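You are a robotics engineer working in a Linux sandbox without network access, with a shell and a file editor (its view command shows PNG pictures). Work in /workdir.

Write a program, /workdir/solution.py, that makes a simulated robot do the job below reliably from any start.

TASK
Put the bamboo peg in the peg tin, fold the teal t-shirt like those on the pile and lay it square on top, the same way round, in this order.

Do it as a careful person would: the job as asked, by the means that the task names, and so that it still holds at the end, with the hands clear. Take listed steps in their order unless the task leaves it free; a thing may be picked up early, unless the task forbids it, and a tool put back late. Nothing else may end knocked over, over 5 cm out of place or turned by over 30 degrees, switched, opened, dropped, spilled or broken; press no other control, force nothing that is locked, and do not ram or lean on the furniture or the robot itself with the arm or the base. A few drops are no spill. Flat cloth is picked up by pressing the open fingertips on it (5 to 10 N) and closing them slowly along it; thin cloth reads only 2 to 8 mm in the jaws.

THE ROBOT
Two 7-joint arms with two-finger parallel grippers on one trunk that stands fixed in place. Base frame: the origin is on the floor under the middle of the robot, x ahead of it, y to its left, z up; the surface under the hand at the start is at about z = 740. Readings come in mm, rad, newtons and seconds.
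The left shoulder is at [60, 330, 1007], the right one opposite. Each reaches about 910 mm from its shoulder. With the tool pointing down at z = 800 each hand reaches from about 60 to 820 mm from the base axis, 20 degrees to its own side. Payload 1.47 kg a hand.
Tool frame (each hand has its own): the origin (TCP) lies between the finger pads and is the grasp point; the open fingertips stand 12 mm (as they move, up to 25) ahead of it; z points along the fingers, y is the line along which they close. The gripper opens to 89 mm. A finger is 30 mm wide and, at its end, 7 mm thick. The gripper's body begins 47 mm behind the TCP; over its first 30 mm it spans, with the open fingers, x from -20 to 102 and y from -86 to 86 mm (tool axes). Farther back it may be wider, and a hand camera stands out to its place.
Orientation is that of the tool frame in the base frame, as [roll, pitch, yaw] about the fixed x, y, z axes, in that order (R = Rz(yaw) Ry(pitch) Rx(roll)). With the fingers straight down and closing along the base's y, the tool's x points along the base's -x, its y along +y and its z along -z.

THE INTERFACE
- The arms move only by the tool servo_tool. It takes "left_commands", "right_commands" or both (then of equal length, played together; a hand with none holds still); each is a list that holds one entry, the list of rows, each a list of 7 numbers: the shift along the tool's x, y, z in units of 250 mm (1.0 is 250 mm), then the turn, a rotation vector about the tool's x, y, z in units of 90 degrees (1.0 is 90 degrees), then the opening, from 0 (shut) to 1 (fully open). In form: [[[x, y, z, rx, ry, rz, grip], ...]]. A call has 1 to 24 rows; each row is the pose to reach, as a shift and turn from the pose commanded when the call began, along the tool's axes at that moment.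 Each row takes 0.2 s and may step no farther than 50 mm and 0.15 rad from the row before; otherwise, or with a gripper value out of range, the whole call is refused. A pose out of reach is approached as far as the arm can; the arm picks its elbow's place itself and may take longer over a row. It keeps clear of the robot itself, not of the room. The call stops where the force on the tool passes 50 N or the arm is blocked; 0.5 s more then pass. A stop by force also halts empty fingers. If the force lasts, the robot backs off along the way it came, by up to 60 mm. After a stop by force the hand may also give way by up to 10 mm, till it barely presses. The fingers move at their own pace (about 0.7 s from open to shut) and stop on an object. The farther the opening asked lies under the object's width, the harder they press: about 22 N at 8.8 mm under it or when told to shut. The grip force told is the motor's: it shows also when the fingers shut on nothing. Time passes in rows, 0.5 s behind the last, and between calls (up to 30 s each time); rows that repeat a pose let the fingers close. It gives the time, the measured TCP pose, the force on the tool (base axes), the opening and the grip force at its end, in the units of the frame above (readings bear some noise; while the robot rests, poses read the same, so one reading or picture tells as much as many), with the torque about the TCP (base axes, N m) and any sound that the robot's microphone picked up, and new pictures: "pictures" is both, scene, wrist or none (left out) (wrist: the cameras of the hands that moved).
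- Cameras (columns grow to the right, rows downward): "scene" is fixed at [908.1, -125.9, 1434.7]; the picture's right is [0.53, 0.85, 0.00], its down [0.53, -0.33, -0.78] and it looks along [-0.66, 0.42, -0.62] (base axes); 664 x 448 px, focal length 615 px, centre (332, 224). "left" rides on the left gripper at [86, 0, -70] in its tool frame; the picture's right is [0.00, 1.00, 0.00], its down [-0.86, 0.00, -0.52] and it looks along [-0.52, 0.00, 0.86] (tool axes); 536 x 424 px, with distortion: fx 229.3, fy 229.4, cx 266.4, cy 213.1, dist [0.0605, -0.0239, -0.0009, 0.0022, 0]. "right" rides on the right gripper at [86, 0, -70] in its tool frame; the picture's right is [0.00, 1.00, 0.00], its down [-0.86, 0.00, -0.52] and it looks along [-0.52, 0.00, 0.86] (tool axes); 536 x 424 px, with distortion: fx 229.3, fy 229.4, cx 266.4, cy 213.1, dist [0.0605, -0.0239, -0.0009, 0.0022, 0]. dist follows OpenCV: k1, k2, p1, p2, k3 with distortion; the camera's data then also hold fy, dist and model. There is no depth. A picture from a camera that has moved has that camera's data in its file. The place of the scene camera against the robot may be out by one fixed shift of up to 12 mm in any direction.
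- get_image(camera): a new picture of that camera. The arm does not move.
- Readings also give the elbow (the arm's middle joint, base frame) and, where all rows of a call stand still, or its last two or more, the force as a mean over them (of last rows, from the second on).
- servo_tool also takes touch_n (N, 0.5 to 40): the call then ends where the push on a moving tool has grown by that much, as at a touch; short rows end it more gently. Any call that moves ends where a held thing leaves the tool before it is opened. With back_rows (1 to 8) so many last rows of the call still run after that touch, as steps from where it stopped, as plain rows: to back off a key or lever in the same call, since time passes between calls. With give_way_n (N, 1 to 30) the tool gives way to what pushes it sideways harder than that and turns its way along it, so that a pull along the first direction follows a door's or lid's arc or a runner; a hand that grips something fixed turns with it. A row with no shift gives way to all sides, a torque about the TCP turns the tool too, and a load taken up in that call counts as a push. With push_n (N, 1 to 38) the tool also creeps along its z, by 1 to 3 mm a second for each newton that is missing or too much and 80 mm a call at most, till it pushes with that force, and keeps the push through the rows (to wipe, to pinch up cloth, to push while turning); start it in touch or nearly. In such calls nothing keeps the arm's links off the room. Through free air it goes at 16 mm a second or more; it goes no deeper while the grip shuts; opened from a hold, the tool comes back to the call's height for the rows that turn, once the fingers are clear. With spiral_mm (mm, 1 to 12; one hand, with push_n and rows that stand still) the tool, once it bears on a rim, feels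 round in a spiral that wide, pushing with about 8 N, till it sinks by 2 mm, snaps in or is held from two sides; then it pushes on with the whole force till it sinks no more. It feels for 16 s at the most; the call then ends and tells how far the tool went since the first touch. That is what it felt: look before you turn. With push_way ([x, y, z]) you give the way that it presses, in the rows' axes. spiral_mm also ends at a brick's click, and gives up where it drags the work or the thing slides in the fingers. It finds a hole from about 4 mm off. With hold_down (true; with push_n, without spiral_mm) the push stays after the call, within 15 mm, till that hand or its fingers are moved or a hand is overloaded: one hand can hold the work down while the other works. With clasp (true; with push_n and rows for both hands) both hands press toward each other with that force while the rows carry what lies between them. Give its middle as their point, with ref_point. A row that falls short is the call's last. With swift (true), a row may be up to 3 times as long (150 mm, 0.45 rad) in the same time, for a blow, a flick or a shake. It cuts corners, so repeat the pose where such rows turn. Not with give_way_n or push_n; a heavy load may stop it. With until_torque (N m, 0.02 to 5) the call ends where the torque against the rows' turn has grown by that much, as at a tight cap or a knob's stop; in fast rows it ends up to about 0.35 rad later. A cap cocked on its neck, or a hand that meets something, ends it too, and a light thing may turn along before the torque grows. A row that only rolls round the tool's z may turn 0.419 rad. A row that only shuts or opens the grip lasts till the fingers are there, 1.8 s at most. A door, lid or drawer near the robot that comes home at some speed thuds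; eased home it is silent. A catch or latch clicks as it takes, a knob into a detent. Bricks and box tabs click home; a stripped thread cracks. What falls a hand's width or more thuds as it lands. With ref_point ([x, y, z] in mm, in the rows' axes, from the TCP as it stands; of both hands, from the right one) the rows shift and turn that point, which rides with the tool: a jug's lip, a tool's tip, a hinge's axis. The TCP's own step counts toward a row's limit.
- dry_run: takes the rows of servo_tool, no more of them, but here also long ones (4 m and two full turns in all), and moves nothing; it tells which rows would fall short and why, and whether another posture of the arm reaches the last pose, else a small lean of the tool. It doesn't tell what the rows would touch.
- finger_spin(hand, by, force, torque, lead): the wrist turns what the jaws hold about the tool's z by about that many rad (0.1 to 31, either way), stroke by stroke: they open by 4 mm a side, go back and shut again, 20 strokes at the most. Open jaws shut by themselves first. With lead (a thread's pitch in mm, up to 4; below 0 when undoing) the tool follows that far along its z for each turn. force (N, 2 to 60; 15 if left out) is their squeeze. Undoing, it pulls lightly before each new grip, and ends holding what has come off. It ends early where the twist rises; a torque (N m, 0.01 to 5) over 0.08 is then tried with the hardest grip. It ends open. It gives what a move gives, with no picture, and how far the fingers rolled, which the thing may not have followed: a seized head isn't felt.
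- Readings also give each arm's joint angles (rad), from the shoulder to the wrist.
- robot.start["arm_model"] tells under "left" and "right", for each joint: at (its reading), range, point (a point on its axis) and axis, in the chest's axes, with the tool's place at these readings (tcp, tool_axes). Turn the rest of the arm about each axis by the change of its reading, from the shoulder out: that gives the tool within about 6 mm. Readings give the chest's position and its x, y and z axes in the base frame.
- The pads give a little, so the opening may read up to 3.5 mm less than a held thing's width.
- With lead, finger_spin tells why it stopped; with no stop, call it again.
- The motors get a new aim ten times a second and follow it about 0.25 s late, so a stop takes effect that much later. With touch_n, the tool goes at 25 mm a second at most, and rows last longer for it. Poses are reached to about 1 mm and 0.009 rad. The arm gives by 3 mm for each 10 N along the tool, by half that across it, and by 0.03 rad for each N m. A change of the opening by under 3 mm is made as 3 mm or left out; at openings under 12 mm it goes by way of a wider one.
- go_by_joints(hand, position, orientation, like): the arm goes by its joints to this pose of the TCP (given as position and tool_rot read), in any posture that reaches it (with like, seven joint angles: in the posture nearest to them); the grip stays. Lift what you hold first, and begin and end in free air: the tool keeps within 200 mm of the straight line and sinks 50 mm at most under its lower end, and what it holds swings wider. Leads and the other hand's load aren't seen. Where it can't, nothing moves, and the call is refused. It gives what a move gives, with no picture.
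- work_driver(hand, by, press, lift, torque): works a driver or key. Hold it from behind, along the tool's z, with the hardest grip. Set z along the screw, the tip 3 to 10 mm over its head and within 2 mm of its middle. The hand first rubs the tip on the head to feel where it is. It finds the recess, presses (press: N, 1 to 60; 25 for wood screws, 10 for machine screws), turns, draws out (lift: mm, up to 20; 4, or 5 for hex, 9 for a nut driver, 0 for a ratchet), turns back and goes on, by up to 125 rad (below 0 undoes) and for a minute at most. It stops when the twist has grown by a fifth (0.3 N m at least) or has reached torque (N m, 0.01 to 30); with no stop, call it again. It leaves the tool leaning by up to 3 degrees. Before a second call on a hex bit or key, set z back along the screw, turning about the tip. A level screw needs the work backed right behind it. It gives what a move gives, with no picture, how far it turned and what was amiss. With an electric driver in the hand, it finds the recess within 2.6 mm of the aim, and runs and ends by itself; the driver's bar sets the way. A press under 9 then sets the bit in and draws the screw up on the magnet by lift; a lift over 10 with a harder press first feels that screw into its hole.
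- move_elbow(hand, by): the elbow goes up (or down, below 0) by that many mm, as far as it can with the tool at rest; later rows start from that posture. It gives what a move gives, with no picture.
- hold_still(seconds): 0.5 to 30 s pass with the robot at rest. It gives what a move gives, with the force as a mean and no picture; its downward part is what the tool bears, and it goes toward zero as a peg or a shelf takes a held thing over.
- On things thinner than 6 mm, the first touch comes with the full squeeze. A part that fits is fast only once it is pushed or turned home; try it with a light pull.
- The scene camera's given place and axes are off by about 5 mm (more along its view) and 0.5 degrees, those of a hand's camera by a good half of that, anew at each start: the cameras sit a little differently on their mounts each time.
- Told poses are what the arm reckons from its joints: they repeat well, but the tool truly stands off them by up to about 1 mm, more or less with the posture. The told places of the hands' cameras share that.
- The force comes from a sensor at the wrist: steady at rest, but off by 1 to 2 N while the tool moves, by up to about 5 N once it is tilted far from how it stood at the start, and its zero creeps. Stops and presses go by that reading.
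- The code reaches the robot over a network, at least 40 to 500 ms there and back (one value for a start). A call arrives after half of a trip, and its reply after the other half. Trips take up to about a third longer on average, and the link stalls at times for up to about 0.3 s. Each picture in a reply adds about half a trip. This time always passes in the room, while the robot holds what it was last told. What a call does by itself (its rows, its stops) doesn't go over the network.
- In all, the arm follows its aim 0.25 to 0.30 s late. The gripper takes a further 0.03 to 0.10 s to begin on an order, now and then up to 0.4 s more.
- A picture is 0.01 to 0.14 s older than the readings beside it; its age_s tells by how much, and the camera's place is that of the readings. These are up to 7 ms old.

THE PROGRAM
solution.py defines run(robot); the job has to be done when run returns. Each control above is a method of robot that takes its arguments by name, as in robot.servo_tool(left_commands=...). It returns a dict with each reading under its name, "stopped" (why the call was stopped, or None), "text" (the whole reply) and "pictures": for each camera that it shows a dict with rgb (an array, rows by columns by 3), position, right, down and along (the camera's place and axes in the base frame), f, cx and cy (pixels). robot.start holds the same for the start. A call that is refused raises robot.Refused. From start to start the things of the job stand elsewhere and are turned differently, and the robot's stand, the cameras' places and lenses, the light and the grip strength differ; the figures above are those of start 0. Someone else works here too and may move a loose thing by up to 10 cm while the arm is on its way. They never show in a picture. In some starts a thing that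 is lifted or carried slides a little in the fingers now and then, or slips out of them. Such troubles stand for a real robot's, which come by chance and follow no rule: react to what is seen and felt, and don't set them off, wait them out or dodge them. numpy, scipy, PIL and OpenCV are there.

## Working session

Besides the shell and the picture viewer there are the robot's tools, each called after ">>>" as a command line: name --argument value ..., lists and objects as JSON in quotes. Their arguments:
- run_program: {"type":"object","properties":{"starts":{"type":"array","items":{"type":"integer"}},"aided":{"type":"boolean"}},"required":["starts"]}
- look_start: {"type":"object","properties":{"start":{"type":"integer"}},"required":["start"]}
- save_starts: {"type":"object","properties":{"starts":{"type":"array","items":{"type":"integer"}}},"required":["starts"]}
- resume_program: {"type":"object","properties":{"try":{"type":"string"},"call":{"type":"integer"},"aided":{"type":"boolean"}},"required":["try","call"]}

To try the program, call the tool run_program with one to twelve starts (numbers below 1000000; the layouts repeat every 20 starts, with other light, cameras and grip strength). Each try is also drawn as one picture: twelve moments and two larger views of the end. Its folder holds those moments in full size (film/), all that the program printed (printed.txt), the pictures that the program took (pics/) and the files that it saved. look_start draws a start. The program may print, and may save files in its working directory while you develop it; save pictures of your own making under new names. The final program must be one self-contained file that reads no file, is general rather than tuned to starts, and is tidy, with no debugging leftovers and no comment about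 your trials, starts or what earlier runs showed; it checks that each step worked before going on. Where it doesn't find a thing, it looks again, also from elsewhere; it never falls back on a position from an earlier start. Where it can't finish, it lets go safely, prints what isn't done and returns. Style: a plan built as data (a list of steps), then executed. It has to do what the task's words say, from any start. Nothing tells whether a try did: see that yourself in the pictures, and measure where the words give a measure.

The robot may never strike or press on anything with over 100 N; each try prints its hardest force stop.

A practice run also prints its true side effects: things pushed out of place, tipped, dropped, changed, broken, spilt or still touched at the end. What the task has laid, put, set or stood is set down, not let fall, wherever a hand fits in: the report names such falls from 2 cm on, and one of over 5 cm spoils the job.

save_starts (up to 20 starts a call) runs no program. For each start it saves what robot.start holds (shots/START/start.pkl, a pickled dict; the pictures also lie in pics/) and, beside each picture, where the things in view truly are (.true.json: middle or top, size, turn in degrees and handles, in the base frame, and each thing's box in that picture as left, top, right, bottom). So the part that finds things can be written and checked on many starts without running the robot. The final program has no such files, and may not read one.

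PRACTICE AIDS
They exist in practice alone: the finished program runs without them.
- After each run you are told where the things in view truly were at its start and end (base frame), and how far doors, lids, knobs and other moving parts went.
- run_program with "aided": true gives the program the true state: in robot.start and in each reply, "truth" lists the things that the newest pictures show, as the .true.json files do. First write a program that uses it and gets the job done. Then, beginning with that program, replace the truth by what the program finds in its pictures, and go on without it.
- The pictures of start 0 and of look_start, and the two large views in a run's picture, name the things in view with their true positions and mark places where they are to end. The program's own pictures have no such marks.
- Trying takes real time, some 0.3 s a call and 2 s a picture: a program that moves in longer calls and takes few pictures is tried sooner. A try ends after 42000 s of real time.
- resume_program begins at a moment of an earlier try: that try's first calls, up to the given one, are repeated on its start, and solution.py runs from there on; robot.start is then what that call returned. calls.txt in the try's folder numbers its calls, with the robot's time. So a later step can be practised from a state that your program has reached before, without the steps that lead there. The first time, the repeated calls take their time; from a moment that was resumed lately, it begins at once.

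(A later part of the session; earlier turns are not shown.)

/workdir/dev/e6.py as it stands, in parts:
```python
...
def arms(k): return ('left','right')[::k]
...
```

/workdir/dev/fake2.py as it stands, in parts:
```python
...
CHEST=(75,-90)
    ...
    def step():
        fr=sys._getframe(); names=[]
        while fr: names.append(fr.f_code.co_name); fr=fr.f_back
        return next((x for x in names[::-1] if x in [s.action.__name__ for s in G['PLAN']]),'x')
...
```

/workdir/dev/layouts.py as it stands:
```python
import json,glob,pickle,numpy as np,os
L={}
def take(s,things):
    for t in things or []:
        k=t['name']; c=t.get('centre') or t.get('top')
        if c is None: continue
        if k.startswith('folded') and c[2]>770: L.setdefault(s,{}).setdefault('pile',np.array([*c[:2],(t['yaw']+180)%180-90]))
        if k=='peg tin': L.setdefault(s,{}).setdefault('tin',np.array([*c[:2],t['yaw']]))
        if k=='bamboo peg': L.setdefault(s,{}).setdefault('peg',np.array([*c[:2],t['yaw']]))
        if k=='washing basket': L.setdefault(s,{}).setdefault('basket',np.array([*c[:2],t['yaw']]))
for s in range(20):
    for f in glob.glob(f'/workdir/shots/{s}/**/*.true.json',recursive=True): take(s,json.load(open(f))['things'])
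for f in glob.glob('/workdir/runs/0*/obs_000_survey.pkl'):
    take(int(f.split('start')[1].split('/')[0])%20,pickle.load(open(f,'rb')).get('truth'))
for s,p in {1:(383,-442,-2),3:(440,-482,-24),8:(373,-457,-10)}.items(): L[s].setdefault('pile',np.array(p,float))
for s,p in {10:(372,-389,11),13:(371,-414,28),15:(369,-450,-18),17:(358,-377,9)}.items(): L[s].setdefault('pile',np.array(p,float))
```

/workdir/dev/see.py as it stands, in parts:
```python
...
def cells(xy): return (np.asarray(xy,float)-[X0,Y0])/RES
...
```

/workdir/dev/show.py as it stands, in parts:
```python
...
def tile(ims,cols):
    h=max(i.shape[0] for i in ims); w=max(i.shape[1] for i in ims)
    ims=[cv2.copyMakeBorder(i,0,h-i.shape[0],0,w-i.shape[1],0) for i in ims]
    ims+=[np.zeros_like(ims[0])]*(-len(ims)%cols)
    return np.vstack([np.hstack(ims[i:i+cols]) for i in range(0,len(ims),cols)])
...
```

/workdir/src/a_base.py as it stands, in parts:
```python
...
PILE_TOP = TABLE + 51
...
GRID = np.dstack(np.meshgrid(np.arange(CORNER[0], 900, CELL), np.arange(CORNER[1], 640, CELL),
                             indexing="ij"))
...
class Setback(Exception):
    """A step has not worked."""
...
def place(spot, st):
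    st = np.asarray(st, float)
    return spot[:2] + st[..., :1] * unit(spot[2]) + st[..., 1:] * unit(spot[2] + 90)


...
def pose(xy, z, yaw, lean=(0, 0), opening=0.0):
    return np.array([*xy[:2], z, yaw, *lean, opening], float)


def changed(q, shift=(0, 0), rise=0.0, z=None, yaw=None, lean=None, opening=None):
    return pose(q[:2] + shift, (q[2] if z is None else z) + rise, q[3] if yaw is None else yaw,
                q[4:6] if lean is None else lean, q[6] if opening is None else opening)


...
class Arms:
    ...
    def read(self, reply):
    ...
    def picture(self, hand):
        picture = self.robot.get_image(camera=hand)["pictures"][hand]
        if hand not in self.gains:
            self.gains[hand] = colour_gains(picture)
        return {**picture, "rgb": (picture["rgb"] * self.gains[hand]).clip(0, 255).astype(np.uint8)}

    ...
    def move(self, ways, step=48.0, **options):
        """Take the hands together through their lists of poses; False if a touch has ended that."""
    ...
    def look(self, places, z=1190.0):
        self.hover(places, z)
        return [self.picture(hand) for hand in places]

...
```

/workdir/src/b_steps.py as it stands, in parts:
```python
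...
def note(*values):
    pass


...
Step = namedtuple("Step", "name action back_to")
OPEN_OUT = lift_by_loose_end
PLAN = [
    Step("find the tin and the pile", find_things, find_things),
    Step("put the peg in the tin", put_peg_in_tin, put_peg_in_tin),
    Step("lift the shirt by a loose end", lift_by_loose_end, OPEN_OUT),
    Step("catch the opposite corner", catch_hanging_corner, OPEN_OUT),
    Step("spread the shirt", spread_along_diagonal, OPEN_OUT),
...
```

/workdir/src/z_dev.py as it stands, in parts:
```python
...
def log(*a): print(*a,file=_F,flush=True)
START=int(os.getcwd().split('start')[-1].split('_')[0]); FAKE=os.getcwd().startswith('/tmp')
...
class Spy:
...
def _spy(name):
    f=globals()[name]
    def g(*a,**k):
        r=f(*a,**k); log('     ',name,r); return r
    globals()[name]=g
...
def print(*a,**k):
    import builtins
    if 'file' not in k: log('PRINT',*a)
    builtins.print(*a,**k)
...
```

```bash
cd /workdir; cat src/z_dev.py; echo ------; cat dev/fake2.py; echo -----; cat dev/fake.py; echo -----; cat src/v016.py; echo ----; cat dev/new.py
```

```text
# ======== development hooks
import os, sys, time, pickle, traceback
_F=open('log.txt','w'); _T0=time.time(); _N=[0,0]; _J=[None]; _TRUE={}
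np.set_printoptions(precision=1,suppress=True,linewidth=200)
def log(*a): print(*a,file=_F,flush=True)
START=int(os.getcwd().split('start')[-1].split('_')[0]); FAKE=os.getcwd().startswith('/tmp')
def _step():
    f=sys._getframe(1); names=[]
    while f: names.append(f.f_code.co_name); f=f.f_back
    acts=[s.action.__name__ for s in PLAN]
    return next((n for n in names[::-1] if n in acts or n=='let_go'),'x'),next((n for n in names if n in('feel_down','pinch','release','look','carry')),'move')
def _keep(o,tag):
    pickle.dump(o,open(f'obs_{_N[1]:03d}_{tag}.pkl','wb')); _N[1]+=1
    for t in o.get('truth') or []:
        _TRUE[t['name']]=t
        if 'own_corners' in t: log('      obs',_N[1]-1,tag,np.array(t['own_corners']+[t['neck']]).astype(int).tolist(),t['lies_open'],t['top_z'])
class Spy:
    def __init__(s,r): s.r=r; s.start=r.start; s.Refused=r.Refused; s.last=r.start
    def say(s,o,what):
        _N[0]+=1; s.last=o; step,kind=_step()
        log(f"{_N[0]} [{step}.{what or kind}] t={o['time']:.0f} wall={time.time()-_T0:.0f}",*[f"{h[0]}:{np.round(o[h+'_position']).astype(int).tolist()} F{o[h+'_force']} w{o[h+'_grip_width']} j{np.array(o[h+'_joint angles'])[[2,3,6]]}" for h in HANDS],'STOP '+o['stopped'][:90] if o['stopped'] else '')
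        for l in o['text'].split('\n'):
            if 'reach' in l or 'sound' in l or 'heard' in l: log('    !!',l[:200])
        return o
    def servo_tool(s,**k):
        step,kind=_step(); cloth=step not in('put_peg_in_tin','find_things','lift_by_loose_end')
        n=max(len(v[0]) for a,v in k.items() if a.endswith('commands'))
        if FILM and cloth and (kind=='carry' or (kind=='pinch' and k.get('right_commands',[[[1]]])[0][-1][-1]==0)): k['pictures']='both'
        o=s.say(s.r.servo_tool(**k),'')
        if 'pictures' in k: _keep(o,step+'.'+kind)
        return o
    def go_by_joints(s,**k): return s.say(s.r.go_by_joints(**k),'joints')
    def get_image(s,camera):
        o=s.r.get_image(camera=camera); _N[0]+=1; _keep({**s.last,**o},_step()[0]+'.'+camera); return o
def _spy(name):
    f=globals()[name]
    def g(*a,**k):
        r=f(*a,**k); log('     ',name,r); return r
    globals()[name]=g
for _n in('find_tin','find_pile','find_peg','find_hanging_corner'): _spy(_n)
_fc=find_collar
def find_collar(*a):
    r=_fc(*a); log('      collar',r[0]); return r
_se=side_edges
def side_edges(st,rows):
    r=_se(st,rows)
    if len(rows)>5: log('      edges s',st[:,0].min().round(),st[:,0].max().round(),'right',r[0][::3].astype(int),'left',r[1][::3].astype(int))
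    return r
_fs=Job.free_spot
def _free(s,shape,*a):
    r=_fs(s,shape,*a); p=place(r,dense(shape,12.)); log('      spot',r,'tin',gap(s.tin,TIN,p).min().round(),'board',gap(s.pile,BOARD,p).min().round()); return r
Job.free_spot=_free
_run=run; FILM=True
def print(*a,**k):
    import builtins
    if 'file' not in k: log('PRINT',*a)
    builtins.print(*a,**k)
_lg=Job.let_go
def _let(s):
    _FAILS.append(1)
    if sys.exc_info()[0] is not Missed and _N[0]>GIVE_UP_AFTER and len(_FAILS)>RETRIES: globals()['MOST_SETBACKS']=0
    _lg(s)
Job.let_go=_let; GIVE_UP_AFTER=0; RETRIES=0; _FAILS=[]
def extra(job): pass
def run(robot):
    spy=Spy(robot); init=Job.__init__
    def keep(s,r): init(s,r); _J[0]=s
    Job.__init__=keep
    try:
        _run(spy)
        if MOST_SETBACKS: extra(_J[0])
    except Exception: log(traceback.format_exc())
------
"""Runs the steps on the kinematic stand-in with made-up sightings."""
import sys; sys.path.insert(0,'/workdir/dev')
from fake import Fake
import pickle,numpy as np
from layouts import L
CHEST=(75,-90)
def go(n,extra='',verbose=False):
    G={}; exec(open('/workdir/src/a_base.py').read()+open('/workdir/src/b_steps.py').read()+extra,G)
    l=L[n%20]; f=Fake(n); place=G['place']; cells=G['cells_in']; GRID=G['GRID']; SH=G['SHIRT']
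    pile=l.get('pile',np.array([400,-470.,10]))
    G['find_tin']=lambda P:l['tin'].copy(); G['find_pile']=lambda P:pile.copy()
    G['find_peg']=lambda P,z=None:(l['tin'] if z else l['peg']).copy()
    heap=np.array([(452,0),(400,10),(320,100),(335,210),(490,150),(495,55)],float)
    G['find_shirt']=lambda *a:cells(heap); le=G['loose_ends']
    G['find_hanging_corner']=lambda P,top:np.array([390,15,988.])
    G['Arms'].picture=lambda s,h:None
    D=np.load('/workdir/dev/D.npy')
    def step():
        fr=sys._getframe(); names=[]
        while fr: names.append(fr.f_code.co_name); fr=fr.f_back
        return next((x for x in names[::-1] if x in [s.action.__name__ for s in G['PLAN']]),'x')
    def see(s,middle,z=0):
        x=min(middle[0]+60,525); s.arms.look({"left": (x, max(middle[1] + 150, 150)), "right": (x, min(middle[1] - 150, -100))}); st=step()
        DR=G['DROOPING']
        poly={'find_shoulders':D,'find_outline':DR,'find_sleeves':DR,'find_outline_again':SH,'check_left_side':np.c_[DR[:,0],np.minimum(DR[:,1],93)],'find_hem':np.c_[SH[:,0],SH[:,1].clip(-93,93)],'find_packet':np.c_[SH[:,0].clip(0,226),SH[:,1].clip(-93,93)]}.get(st)
        s.footprint=cells(place(s.shirt,poly)); return GRID[s.footprint],np.tile(place(s.shirt,CHEST),(500*(st=='find_shoulders'),1))
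    G['Job'].see_shirt=see
    sv=f.servo_tool
    def servo(**k):
        o=sv(**k)
        if step()=='put_peg_in_tin' and f.g['left']==0: o['left_grip_width']=16
        for h in f.track:
            if f.track[h]:
                Q=np.array(f.track[h]); 
                if verbose or abs(Q[:,6]).max()>2.9 or Q[:,3].max()>2.97: print('    ',f.n,step(),h,np.round(f.p[h]),'j7',Q[:,6].min().round(2),Q[:,6].max().round(2),'j4',Q[:,3].max().round(2),'j6',Q[:,5].min().round(2),Q[:,5].max().round(2),file=sys.stderr)
        return o
    f.servo_tool=servo
    fs=G['Job'].free_spot
    def free(s,shape,*a):
        r=fs(s,shape,*a); p=place(r,G['dense'](shape,12.)); print('   spot',r,'tin',G['gap'](s.tin,G['TIN'],p).min().round(),'board',G['gap'](s.pile,G['BOARD'],p).min().round(),file=sys.stderr); return r
    G['Job'].free_spot=free; G['MOST_SETBACKS']=0
    print('start',n,file=sys.stderr); G['run'](f); print('   time',round(f.t),'calls',f.n,file=sys.stderr)
if __name__=='__main__':
    ex=''
    for n in sys.argv[1:]:
        if n.endswith('.py'): ex=open(n).read(); continue
        go(int(n.rstrip('v')),extra=f'\nSTART={int(n.rstrip("v"))}\nlog=lambda *a:None\n'+ex,verbose=n.endswith('v'))
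-----
"""Kinematic stand-in for the robot: catches crashes, too-long rows and joint limits."""
import sys,os,json,pickle,copy,runpy,numpy as np
sys.path.insert(0,'/workdir/dev')
from kin import *
class Refused(Exception): pass
class Fake:
    Refused=Refused
    def __init__(s,n,start=None):
        s.start=start or pickle.load(open(f'/workdir/shots/{n%20}/start.pkl','rb'))
        if 'truth' not in s.start:
            s.start['truth']=sum((json.load(open(f'/workdir/shots/{n%20}/pics/000_{c}.true.json'))['things'] for c in('scene','left','right')),[])
        s.K={h:Kin(h) for h in HANDS}; s.q={h:np.array(s.start[h+'_joint angles']) for h in HANDS}
        s.p={h:np.array(s.start[h+'_position']) for h in HANDS}; s.R={h:Rot.from_euler('xyz',s.start[h+'_tool_rot']).as_matrix() for h in HANDS}
        s.g={h:s.start[h+'_grip_width'] for h in HANDS}; s.t=0; s.n=0
    def reply(s,pics=None,stop=None):
        o={k:v for k,v in s.start.items() if k!='pictures'}; o['time']=s.t; o['stopped']=stop; o['text']=''; o['pictures']=s.start['pictures'] if pics else {}
        for h in HANDS:
            o[h+'_position']=list(s.p[h]); o[h+'_tool_rot']=list(Rot.from_matrix(s.R[h]).as_euler('xyz')); o[h+'_grip_width']=max(s.g[h],4.); o[h+'_joint angles']=list(s.q[h])
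        return o
    def servo_tool(s,left_commands=None,right_commands=None,pictures=None,swift=False,touch_n=None,**kw):
        s.n+=1; stop=None; N=0; s.track={h:[] for h in HANDS}
        for h,c in (('left',left_commands),('right',right_commands)):
            if c is None: continue
            rows=np.array(c[0]); assert 1<=len(rows)<=24; N=len(rows)
            p0,R0=s.p[h],s.R[h]; k=3 if swift else 1; warned=False
            for i,r in enumerate(rows):
                p=p0+R0@r[:3]*250; R=R0@Rot.from_rotvec(r[3:6]*np.pi/2).as_matrix()
                v=Rot.from_matrix(s.R[h].T@R).as_rotvec(); lim=0.419 if np.linalg.norm(v[:2])<1e-3 else 0.15*k
                if np.linalg.norm(p-s.p[h])>50*k or np.linalg.norm(v)>lim or not 0<=r[6]<=1: raise Refused(f'call {s.n} row {i+1} {h} {np.linalg.norm(p-s.p[h])} {v}')
                pass
                q=s.q[h]; K=s.K[h]
                p1,R1,P,A=K.fk(q); J=np.vstack([np.cross(A,p1-P).T/300,A.T]); nul=np.linalg.svd(J)[2][-1]
                gr=-np.array([0,0,1,0,0.3,0,0])*q-((q-K.rng.mean(1))/(np.ptp(K.rng,axis=1)/2))**7*2
                q,ok=K.ik(p,R,q+nul*np.clip(nul@gr*0.2,-.05,.05))
                if not ok and not warned: print(f'!! call {s.n} row {i+1} {h} unreachable',np.round(p),np.round(q,2),file=sys.stderr); warned=True
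                s.q[h]=q; s.p[h]=p; s.R[h]=R; s.g[h]=r[6]*88.8; s.track[h].append(q)
        s.t+=N*.2+.7; s.clearance()
        return s.reply(pictures,stop)
    def clearance(s):
        T=s.track; n=max(len(T[h]) for h in HANDS); worst=(1e9,)
        for i in range(n):
            pts={}
            for h in HANDS:
                q=T[h][min(i,len(T[h])-1)] if T[h] else s.q[h]; p,R,P,A=s.K[h].fk(q); sh=np.array([60,330*(1 if h=='left' else -1),1007.]); wr=p-211*R[:,2]
                ch=[sh,P[3],wr,p-80*R[:,2]]; pts[h]=np.vstack([np.linspace(a,b,8) for a,b in zip(ch,ch[1:])])
            D=np.linalg.norm(pts['left'][:,None]-pts['right'][None],axis=2); worst=min(worst,(round(D.min()),i,*np.unravel_index(D.argmin(),D.shape)))
        if worst[0]<140: print('   close call',s.n,[int(x) for x in worst],np.round(s.p['left']),np.round(s.p['right']),file=sys.stderr)
    def go_by_joints(s,hand,position,orientation,like=None):
        R=Rot.from_euler('xyz',orientation).as_matrix(); q,ok=s.K[hand].ik(np.array(position),R,like if like is not None else s.q[hand],200)
        if not ok: print('!! go_by_joints unreachable',hand,position,file=sys.stderr)
        s.q[hand]=q; s.p[hand]=np.array(position); s.R[hand]=R; s.t+=3; s.n+=1; return s.reply()
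    def get_image(s,camera): s.t+=.3; return s.reply(True)
    def hold_still(s,seconds): s.t+=seconds; return s.reply()
if __name__=='__main__':
    import io,contextlib
    for n in map(int,sys.argv[1:]):
        d=f'/tmp/fake/000_start{n}'; os.makedirs(d,exist_ok=True); os.chdir(d)
        import glob; src=[x for x in glob.glob('/workdir/runs/00[56]_start*') if int(x.split('start')[1])%20==n%20]
        f=Fake(n); o=pickle.load(open(sorted(src)[-1]+'/obs_000_survey.pkl','rb')); f.start['pictures']={**f.start['pictures'],**o['pictures']}; f.start['pictures']={k:f.start['pictures'][k] for k in ('left','right','scene')}; print('start',n,file=sys.stderr)
        with contextlib.redirect_stdout(io.StringIO()): runpy.run_path('/workdir/solution.py')['run'](f)
        print('   time',round(f.t),'calls',f.n,file=sys.stderr)
-----
GIVE_UP_AFTER=34
VAR={ # untuck, pull, yaw, (left sweep,height),(right sweep,height)
500:('N',0,70,(20,14),(12,14)),504:('N',0,90,(28,20),(20,14)),
505:('N',1,55,(20,14),(28,20)),509:('N',1,90,(12,14),(20,20)),
510:('H',1,70,(20,20),(12,14)),516:('H',1,90,(28,20),(20,14)),517:('H',1,70,(20,14),(28,14)),
511:('P',0,70,(20,14),(20,20)),519:('P',0,70,(28,14),(20,14)),503:('P',0,55,(12,14),(28,20)),
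518:('P',1,70,(20,20),(20,14)),513:('P',1,90,(20,14),(28,20))}
_U,_P,LAY_YAW,FLAP[1],FLAP[-1]=VAR.get(START,VAR[518]); log(VAR.get(START))
GATHER=55*(_U=='H'); LAY_SHAPE=SHIRT if _P else DROOPING
_i=[s.action for s in PLAN].index(find_outline)+1
PLAN[_i:_i]=[Step(f.__name__,f,OPEN_OUT) for f in ([free_sleeves,find_sleeves] if _U=='P' else [])+([draw_out_sleeves,find_outline_again] if _P else [])]
def extra(job):
    p=job.pile; a=job.arms
    a.move({'right':[pose(p[:2]+[0,-60],1150,-180,opening=1)],'left':[pose(place(p,(0,340)),930,-90,(0,-60),1)]}); a.picture('left')
----
import sys,time; sys.path.insert(0,'/workdir/dev')
from show import tile,lab,runs,obs,bgr,shirt,ortho,load
import glob,os
exec(open('/workdir/src/a_base.py').read()+open('/workdir/src/b_steps.py').read())
np.set_printoptions(precision=1,suppress=True,linewidth=200)
def arr(p): return {k:(np.asarray(v) if isinstance(v,(list,tuple)) else v) for k,v in p.items()}
def gained(p,g): return {**p,'rgb':(p['rgb']*g).clip(0,255).astype(np.uint8)}
def oldpics(d,tag):
    o=obs(d,tag); s=obs(d,'survey')[0]
    if not o: return None,None
    return o[-1],[gained(o[-1]['pictures'][h],colour_gains(s['pictures'][h])) for h in HANDS if h in o[-1]['pictures']]
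def sn(d): return int(d.split('start')[1].split('_')[0])
def files(d,pat): return sorted(glob.glob(f'{d}/obs_*_{pat}.pkl'))
def rgain(d): return {h:colour_gains(load(files(d,'find_things.'+h)[0])['pictures'][h]) for h in HANDS}
def pics(d,step,k=0):
    """k-th pair of pictures taken in a step, and the reply."""
    G=rgain(d); P=[]; o=None
    for h in HANDS:
        F=files(d,f'{step}.{h}')
        if len(F)>(k if k>=0 else -k-1):
            x=load(F[k]); P.append(gained(x['pictures'][h],G[h])); o=x if o is None or shirt(x) else o
    return o,P
def px(p): return tuple(int(round(v)) for v in ((np.array(p[:2])-CORNER)/CELL)[::-1])
def top(P,o=None,z=745,half=150,x1=740,c=None,scale=1,draw=None):
    im=mosaic(P,z)[0].astype('u1')[:,:,::-1].copy(); t=shirt(o) if o else None
    if draw: draw(im)
    cy=px((0,c if c is not None else t['centre'][1] if t else 30))[0]; lo=max(0,cy-half); n=int((x1-150)/2)
    im=np.ascontiguousarray(im[:n,lo:lo+2*half][::-1,::-1])
    if scale!=1: im=cv2.resize(im,None,fx=scale,fy=scale,interpolation=cv2.INTER_CUBIC)
    if t:
        for k,p in enumerate(t['own_corners']+[t['neck']]):
            u,v=px(p); cv2.putText(im,'HhSsN'[k],(int((2*half-1-(u-lo))*scale)-4,int((n-1-v)*scale)+4),0,0.35,(0,0,255),1)
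    return im
def sheet(n,steps,only=None,cols=None,half=150,scale=1,k=0,out='v/a.jpg',by_run=False):
    R=[d for d in runs(n) if not only or sn(d) in only]; ims=[]
    for st,d in ([(st,d) for d in R for st in steps] if by_run else [(st,d) for st in steps for d in R]):
        o,P=pics(d,st,k); ims.append(lab(top(P,o,half=half,scale=scale) if P else np.zeros((40,90,3),'u1'),f'{sn(d)} {st[5:]}'))
    cv2.imwrite(out,tile(ims,cols or (len(steps) if by_run else len(R))))
def film(d,pat,cams=('scene',),s=0.6,crop=None):
    ims=[]
    for f in files(d,pat):
        o=load(f)
        for c in cams:
            if c in o['pictures']:
                im=bgr(o['pictures'][c]); im=im if crop is None else im[crop[0]:crop[1],crop[2]:crop[3]]
                ims.append(lab(cv2.resize(im,None,fx=s,fy=s,interpolation=cv2.INTER_AREA),f"{sn(d)} {os.path.basename(f)[5:18]}"))
    return ims
def true_pile(o):
    t=max((t for t in o['truth'] if t['name'].startswith('folded')),key=lambda t:t['centre'][2]); return np.array([*t['centre'][:2],t['yaw']+90])
def on_pile(p,pile,z,half=170,k=1.3):
    s,t=np.meshgrid(np.arange(half,-half,-1/k),np.arange(half,-half,-1/k),indexing='ij')
    xy=place(pile,np.dstack([s,t])); u,v=project(p,np.dstack([xy,np.full(s.shape,z)]))
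    im=cv2.remap(np.ascontiguousarray(p['rgb'][:,:,::-1]),u.astype('f4'),v.astype('f4'),cv2.INTER_CUBIC)
    f=lambda st:(int((half-st[1])*k),int((half-st[0])*k))
    cv2.rectangle(im,f((114.5,94.5)),f((-114.5,-94.5)),(0,255,255),1)
    return im,f
def finals(n,only=None,out='v/a.jpg',cols=4,step='check_pile',k=0):
    ims=[]
    for d in runs(n):
        if only and sn(d) not in only: continue
        F=files(d,step+'.right')
        if not F: continue
        o=load(F[k]); p=gained(o['pictures']['right'],rgain(d)['right'])
        pile=true_pile(o); t=shirt(o); im,f=on_pile(p,pile,808)
        for j,c in enumerate(t['own_corners']+[t['neck']]): cv2.putText(im,'HhSsN'[j],tuple(np.add(f(local(pile,c[:2])),(-4,4)).tolist()),0,0.45,(0,0,255),1)
        for c in t['corners']: cv2.circle(im,f(local(pile,c[:2])),3,(255,0,255),-1)
        ims.append(lab(im,f"{sn(d)} h{t['top_z']-791:.0f} c{local(pile,t['centre'][:2]).round()} N{local(pile,t['neck'][:2]).round()}"))
    cv2.imwrite(out,tile(ims,cols))
```

```bash
cd /workdir; python3 - <<'EOF'
s=open('src/z_dev.py').read()
old=s[s.index("_fc=find_collar"):s.index("_se=side_edges")]
new='''def note(*a): log('      note',*[np.round(x,1) if isinstance(x,(float,np.floating,np.ndarray)) else x for x in a])
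_ca=collar_above
def collar_above(*a):
    r=_ca(*a); log('      collar_above',None if r is None else (r.spot,round(r.depth))); return r
_spy('collar_near')
'''
s=s.replace(old,new)
open('src/z_dev.py','w').write(s)
s=open('dev/fake2.py').read()
s=s.replace("G['find_peg']=lambda P,z=None:(l['tin'] if z else l['peg']).copy()","G['find_peg']=lambda P,z=None:(l['tin'] if z is not None else l['peg']).copy(); ec=itertools.cycle([118,99]); G['fold_edge']=lambda *a:next(ec)")
s=s.replace("import pickle,numpy as np","import pickle,itertools,numpy as np")
old=s[s.index("        x=min(middle[0]+60,525); s.arms.look"):s.index("    G['Job'].see_shirt=see")]
new='''        x=min(middle[0]+60,525); s.arms.look({"left": (x, np.clip(middle[1] + 150, 150, 340)), "right": (x, min(middle[1] - 150, -100))}); st=step()
        F=G['FIRST']
        poly={'find_shoulders':D,'find_outline':SH,'check_first_side':np.c_[SH[:,0],F*np.minimum(F*SH[:,1],93)],'find_hem':np.c_[SH[:,0],SH[:,1].clip(-93,93)],'find_packet':np.c_[SH[:,0].clip(0,214),SH[:,1].clip(-93,93)]}.get(st)
        s.footprint=cells(place(s.shirt,poly)); s.points=GRID[s.footprint]; return np.tile(place(s.shirt,CHEST),(500*(st=='find_shoulders'),1))
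'''
s=s.replace(old,new)
open('dev/fake2.py','w').write(s)
EOF
cat > src/v017.py <<'EOF'
GIVE_UP_AFTER=34
VAR={ # FIRST, FLAP, SLEEVE, HALF, LAST_SWEEP, bite
601:(-1,(44,15),(40,18,30),(45,22),(22,0),38),
602:(-1,(44,15),(40,18,30),(45,26),(45,14),38),
606:(1,(44,15),(40,18,30),(45,22),(22,0),30),
607:(-1,(30,15),(25,18,26),(45,20),(45,14),30),
608:(1,(44,15),(40,18,30),(30,22),(45,14),38),
612:(-1,(44,20),(40,22,34),(45,26),(22,0),38),
614:(-1,(44,15),(40,14,24),(45,20),(45,14),30),
615:(1,(30,15),(25,18,26),(45,22),(22,0),38),
604:(-1,(44,15),(40,18,30),(45,22),(45,14),38),
611:(-1,(44,20),(40,18,30),(30,22),(22,0),30),
619:(1,(44,15),(40,14,24),(45,26),(45,14),38),
613:(-1,(44,15),(40,18,30),(45,22),(22,0),38)}
FIRST,FLAP,SLEEVE,HALF,LAST_SWEEP,PACKET_BITE=VAR.get(START,VAR[601]); log(VAR.get(START))
EOF
for n in 604 611 619 606 612 614 601 613; do python3 dev/fake2.py src/v017.py $n 2>&1 | tail -12; done
```

```text
     31 lay_face_down right [300. -47. 826.] j7 0.54 3.04 j4 2.59 j6 0.63 1.83
     32 lay_face_down right [300. -47. 770.] j7 3.02 3.05 j4 2.61 j6 0.44 0.59
     33 lay_face_down right [287. -33. 764.] j7 3.0 3.05 j4 2.61 j6 0.42 0.42
     34 lay_face_down right [ 704.  -17. 1186.] j7 1.51 3.0 j4 2.59 j6 0.56 1.58
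   close call 36 [125, 4, 21, 22] [232. 181. 854.] [224.  48. 854.]
   close call 37 [126, 0, 21, 22] [ 490.  266. 1214.] [ 490. -100. 1214.]
   close call 61 [126, 15, 23, 23] [250. 171. 786.] [244.  58. 786.]
   close call 62 [117, 4, 22, 23] [207. 169. 866.] [199.  58. 866.]
   close call 63 [120, 0, 22, 23] [ 426.  267. 1214.] [ 426. -100. 1214.]
     70 lay_on_pile left [ 322. -164.  828.] j7 2.4 2.91 j4 2.08 j6 0.5 1.22
     71 lay_on_pile left [ 278. -174.  922.] j7 2.89 2.94 j4 2.1 j6 0.5 0.75
   time 174 calls 72
   spot [235. 164.   0.] tin 55.0 board 32.0
     31 lay_face_down right [341.  -4. 826.] j7 0.51 2.99 j4 2.37 j6 0.67 1.85
     32 lay_face_down right [341.  -4. 770.] j7 2.96 2.99 j4 2.4 j6 0.51 0.64
     33 lay_face_down right [327.   9. 764.] j7 2.91 2.95 j4 2.4 j6 0.49 0.5
     34 lay_face_down right [ 722.   29. 1183.] j7 1.96 2.91 j4 2.38 j6 0.61 1.6
   close call 36 [133, 4, 23, 23] [254. 230. 853.] [244.  96. 854.]
   close call 37 [133, 0, 23, 23] [ 510.  314. 1214.] [ 510. -100. 1214.]
   close call 54 [138, 0, 3, 14] [647. 202. 784.] [352. 181. 794.]
   close call 61 [132, 15, 23, 23] [272. 220. 786.] [264. 106. 786.]
   close call 62 [130, 3, 23, 23] [244. 219. 865.] [234. 106. 866.]
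   close call 63 [131, 0, 23, 23] [ 446.  315. 1214.] [ 446. -100. 1215.]
   time 174 calls 72
   close call 37 [139, 0, 23, 23] [ 488.  292. 1214.] [ 488. -100. 1214.]
   close call 45 [135, 1, 4, 14] [627. 154. 779.] [332. 173. 778.]
   close call 62 [136, 16, 23, 23] [258. 222. 790.] [234. 109. 790.]
     62 fold_in_half right [234. 109. 790.] j7 2.01 2.93 j4 2.41 j6 0.32 0.88
   close call 63 [134, 4, 23, 23] [217. 226. 868.] [189. 116. 870.]
     63 fold_in_half right [189. 116. 870.] j7 2.93 3.0 j4 2.43 j6 0.32 0.56
   close call 64 [135, 0, 23, 23] [ 423.  301. 1214.] [ 423. -100. 1214.]
     64 find_packet right [ 423. -100. 1214.] j7 0.58 2.96 j4 2.38 j6 0.6 1.82
   close call 71 [133, 10, 23, 23] [ 335. -123.  828.] [ 316. -236.  829.]
   close call 72 [129, 4, 23, 23] [ 291. -112.  922.] [ 273. -224.  923.]
   close call 73 [132, 0, 23, 23] [ 470.  200. 1104.] [ 432. -203. 1104.]
   time 180 calls 73
start 606
   spot [270. 140. -10.] tin 27.0 board 31.0
   spot [235.  60.   0.] tin 25.0 board 37.0
     33 lay_face_down right [ 287. -103.  764.] j7 2.91 2.98 j4 2.79 j6 0.37 0.38
   close call 36 [122, 4, 15, 15] [247. 126. 854.] [244.  -8. 854.]
   close call 37 [121, 0, 15, 15] [ 510.  210. 1214.] [ 510. -100. 1214.]
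   close call 61 [136, 15, 23, 23] [264. 116. 786.] [262.   0. 786.]
   close call 62 [127, 4, 23, 23] [220. 114. 866.] [217.  -0. 866.]
   close call 63 [130, 0, 23, 23] [ 445.  211. 1214.] [ 445. -100. 1215.]
   time 173 calls 72
start 612
   spot [290. 240. -15.] tin 21.0 board 33.0
   spot [235. 140.   0.] tin 32.0 board 34.0
     31 lay_face_down right [295. -20. 826.] j7 0.52 3.05 j4 2.52 j6 0.65 1.84
     32 lay_face_down right [295. -20. 770.] j7 2.78 3.05 j4 2.53 j6 0.54 0.62
   close call 36 [129, 4, 23, 23] [252. 205. 854.] [244.  72. 854.]
   close call 37 [130, 0, 23, 23] [ 510.  290. 1215.] [ 510. -100. 1214.]
   close call 61 [131, 14, 23, 23] [270. 196. 790.] [264.  82. 790.]
   close call 62 [124, 4, 23, 23] [228. 194. 869.] [219.  82. 870.]
   close call 63 [125, 0, 23, 23] [ 446.  291. 1214.] [ 446. -100. 1215.]
   time 174 calls 72
   spot [290. 220.  -5.] tin 21.0 board 37.0
   spot [235. 132.   0.] tin 30.0 board 37.0
     31 lay_face_down right [341. -34. 826.] j7 0.51 2.94 j4 2.45 j6 0.65 1.85
     32 lay_face_down right [341. -34. 770.] j7 2.94 2.95 j4 2.48 j6 0.48 0.62
     33 lay_face_down right [327. -21. 764.] j7 2.9 2.92 j4 2.48 j6 0.46 0.46
     34 lay_face_down right [ 722.   -2. 1185.] j7 1.88 2.9 j4 2.47 j6 0.58 1.56
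   close call 36 [128, 4, 22, 22] [252. 197. 854.] [244.  64. 854.]
   close call 37 [129, 0, 22, 22] [ 510.  282. 1215.] [ 510. -100. 1215.]
   close call 61 [131, 15, 23, 23] [270. 188. 784.] [264.  74. 784.]
   close call 62 [123, 4, 23, 23] [227. 186. 864.] [219.  74. 864.]
   close call 63 [125, 0, 23, 23] [ 446.  283. 1215.] [ 446. -100. 1214.]
   time 176 calls 72
start 601
   spot [370.  50.   0.] tin 85.0 board 100.0
   spot [235.  12.   0.] tin 101.0 board 143.0
   close call 35 [134, 4, 15, 15] [244.  80. 854.] [244. -56. 854.]
   close call 36 [133, 0, 15, 15] [ 510.  162. 1215.] [ 510. -138. 1214.]
   close call 61 [139, 3, 23, 23] [219.  71. 866.] [219. -46. 866.]
   time 176 calls 71
start 613
   spot [290.  50.   0.] tin 29.0 board 35.0
   spot [235. -12.   0.] tin 28.0 board 65.0
   close call 35 [134, 4, 15, 15] [244.  56. 854.] [244. -80. 854.]
   close call 36 [133, 0, 15, 15] [ 510.  150. 1214.] [ 510. -162. 1214.]
   close call 61 [139, 4, 23, 23] [219.  48. 866.] [219. -69. 866.]
   time 173 calls 71
```

```bash
cd /workdir; cat >> src/v017.py <<'EOF'
RETRIES=1
FORCE={602:find_outline,607:find_hem,615:find_packet}
_once=[]
def forced(job):
    if not _once: _once.append(1); raise Setback('forced')
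def enough(job):
    if _once or _N[0]>72: raise RuntimeError('enough')
def _after(f,g): PLAN.insert([s.action for s in PLAN].index(f)+1,Step(g.__name__,g,OPEN_OUT))
if 'G' not in dir() and '_N' in globals():
    if START in FORCE: _after(FORCE[START],forced)
    _after(find_outline,enough)
def extra(job):
    p=job.pile; a=job.arms
    side={'right':[pose(p[:2]+[0,-60],1150,-180,opening=1)],'left':[pose(place(p,(0,340)),930,-90,(0,-60),1)]}
    a.move(side); a.picture('left')
    if START in(601,606,612,604):
        a.move({'left':[pose((400,250),1100,-180,opening=1)]})
        for s in(50,-30):
            q=pose(place(p,(s,0)),PILE_TOP+70,p[2]-180,opening=1)
            a.move({'right':[q]}); a.move({'right':[changed(q,z=PILE_TOP+12-12)]},step=20); a.move({'right':[q]})
        a.look({"right": job.pile[:2] + [20, 0]}, 1080)
EOF
for n in 604 611; do python3 dev/fake2.py src/v017.py $n 2>&1 | head -8; done
cat src/a_base.py src/b_steps.py src/z_dev.py src/v017.py > solution.py; mkdir -p /tmp/x/000_start602; cd /tmp/x/000_start602; python3 -c "
import runpy; g=runpy.run_path('/workdir/solution.py'); print([s.action.__name__ for s in g['PLAN']])"
```

```text
start 604
   spot [270. 210. -10.] tin 8.0 board 21.0
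   spot [215. 116.   0.] tin 25.0 board 26.0
     31 lay_face_down right [300. -47. 826.] j7 0.54 3.04 j4 2.59 j6 0.63 1.83
     32 lay_face_down right [300. -47. 770.] j7 3.02 3.05 j4 2.61 j6 0.44 0.59
     33 lay_face_down right [287. -33. 764.] j7 3.0 3.05 j4 2.61 j6 0.42 0.42
     34 lay_face_down right [ 704.  -17. 1186.] j7 1.51 3.0 j4 2.59 j6 0.56 1.58
   close call 36 [125, 4, 21, 22] [232. 181. 854.] [224.  48. 854.]
start 611
   spot [290. 250.  -5.] tin 28.0 board 28.0
   spot [235. 164.   0.] tin 55.0 board 32.0
     31 lay_face_down right [341.  -4. 826.] j7 0.51 2.99 j4 2.37 j6 0.67 1.85
     32 lay_face_down right [341.  -4. 770.] j7 2.96 2.99 j4 2.4 j6 0.51 0.64
     33 lay_face_down right [327.   9. 764.] j7 2.91 2.95 j4 2.4 j6 0.49 0.5
     34 lay_face_down right [ 722.   29. 1183.] j7 1.96 2.91 j4 2.38 j6 0.61 1.6
   close call 36 [133, 4, 23, 23] [254. 230. 853.] [244.  96. 854.]
['find_things', 'put_peg_in_tin', 'lift_by_loose_end', 'catch_hanging_corner', 'spread_along_diagonal', 'find_shoulders', 'lay_face_down', 'find_outline', 'enough', 'forced', 'fold_first_side', 'check_first_side', 'fold_second_side', 'find_hem', 'fold_in_half', 'find_packet', 'lay_on_pile', 'check_pile']
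```

```bash
cd /workdir; sed -i "s/a.move({'right':\[changed(q,z=PILE_TOP+12-12)\]},step=20)/a.feel_down({'right':changed(q,z=PILE_TOP-4)},6)/" src/v017.py; tail -5 src/v017.py; cat src/a_base.py src/b_steps.py src/z_dev.py src/v017.py > solution.py
```

```text
        a.move({'left':[pose((400,250),1100,-180,opening=1)]})
        for s in(50,-30):
            q=pose(place(p,(s,0)),PILE_TOP+70,p[2]-180,opening=1)
            a.move({'right':[q]}); a.feel_down({'right':changed(q,z=PILE_TOP-4)},6); a.move({'right':[q]})
        a.look({"right": job.pile[:2] + [20, 0]}, 1080)
```

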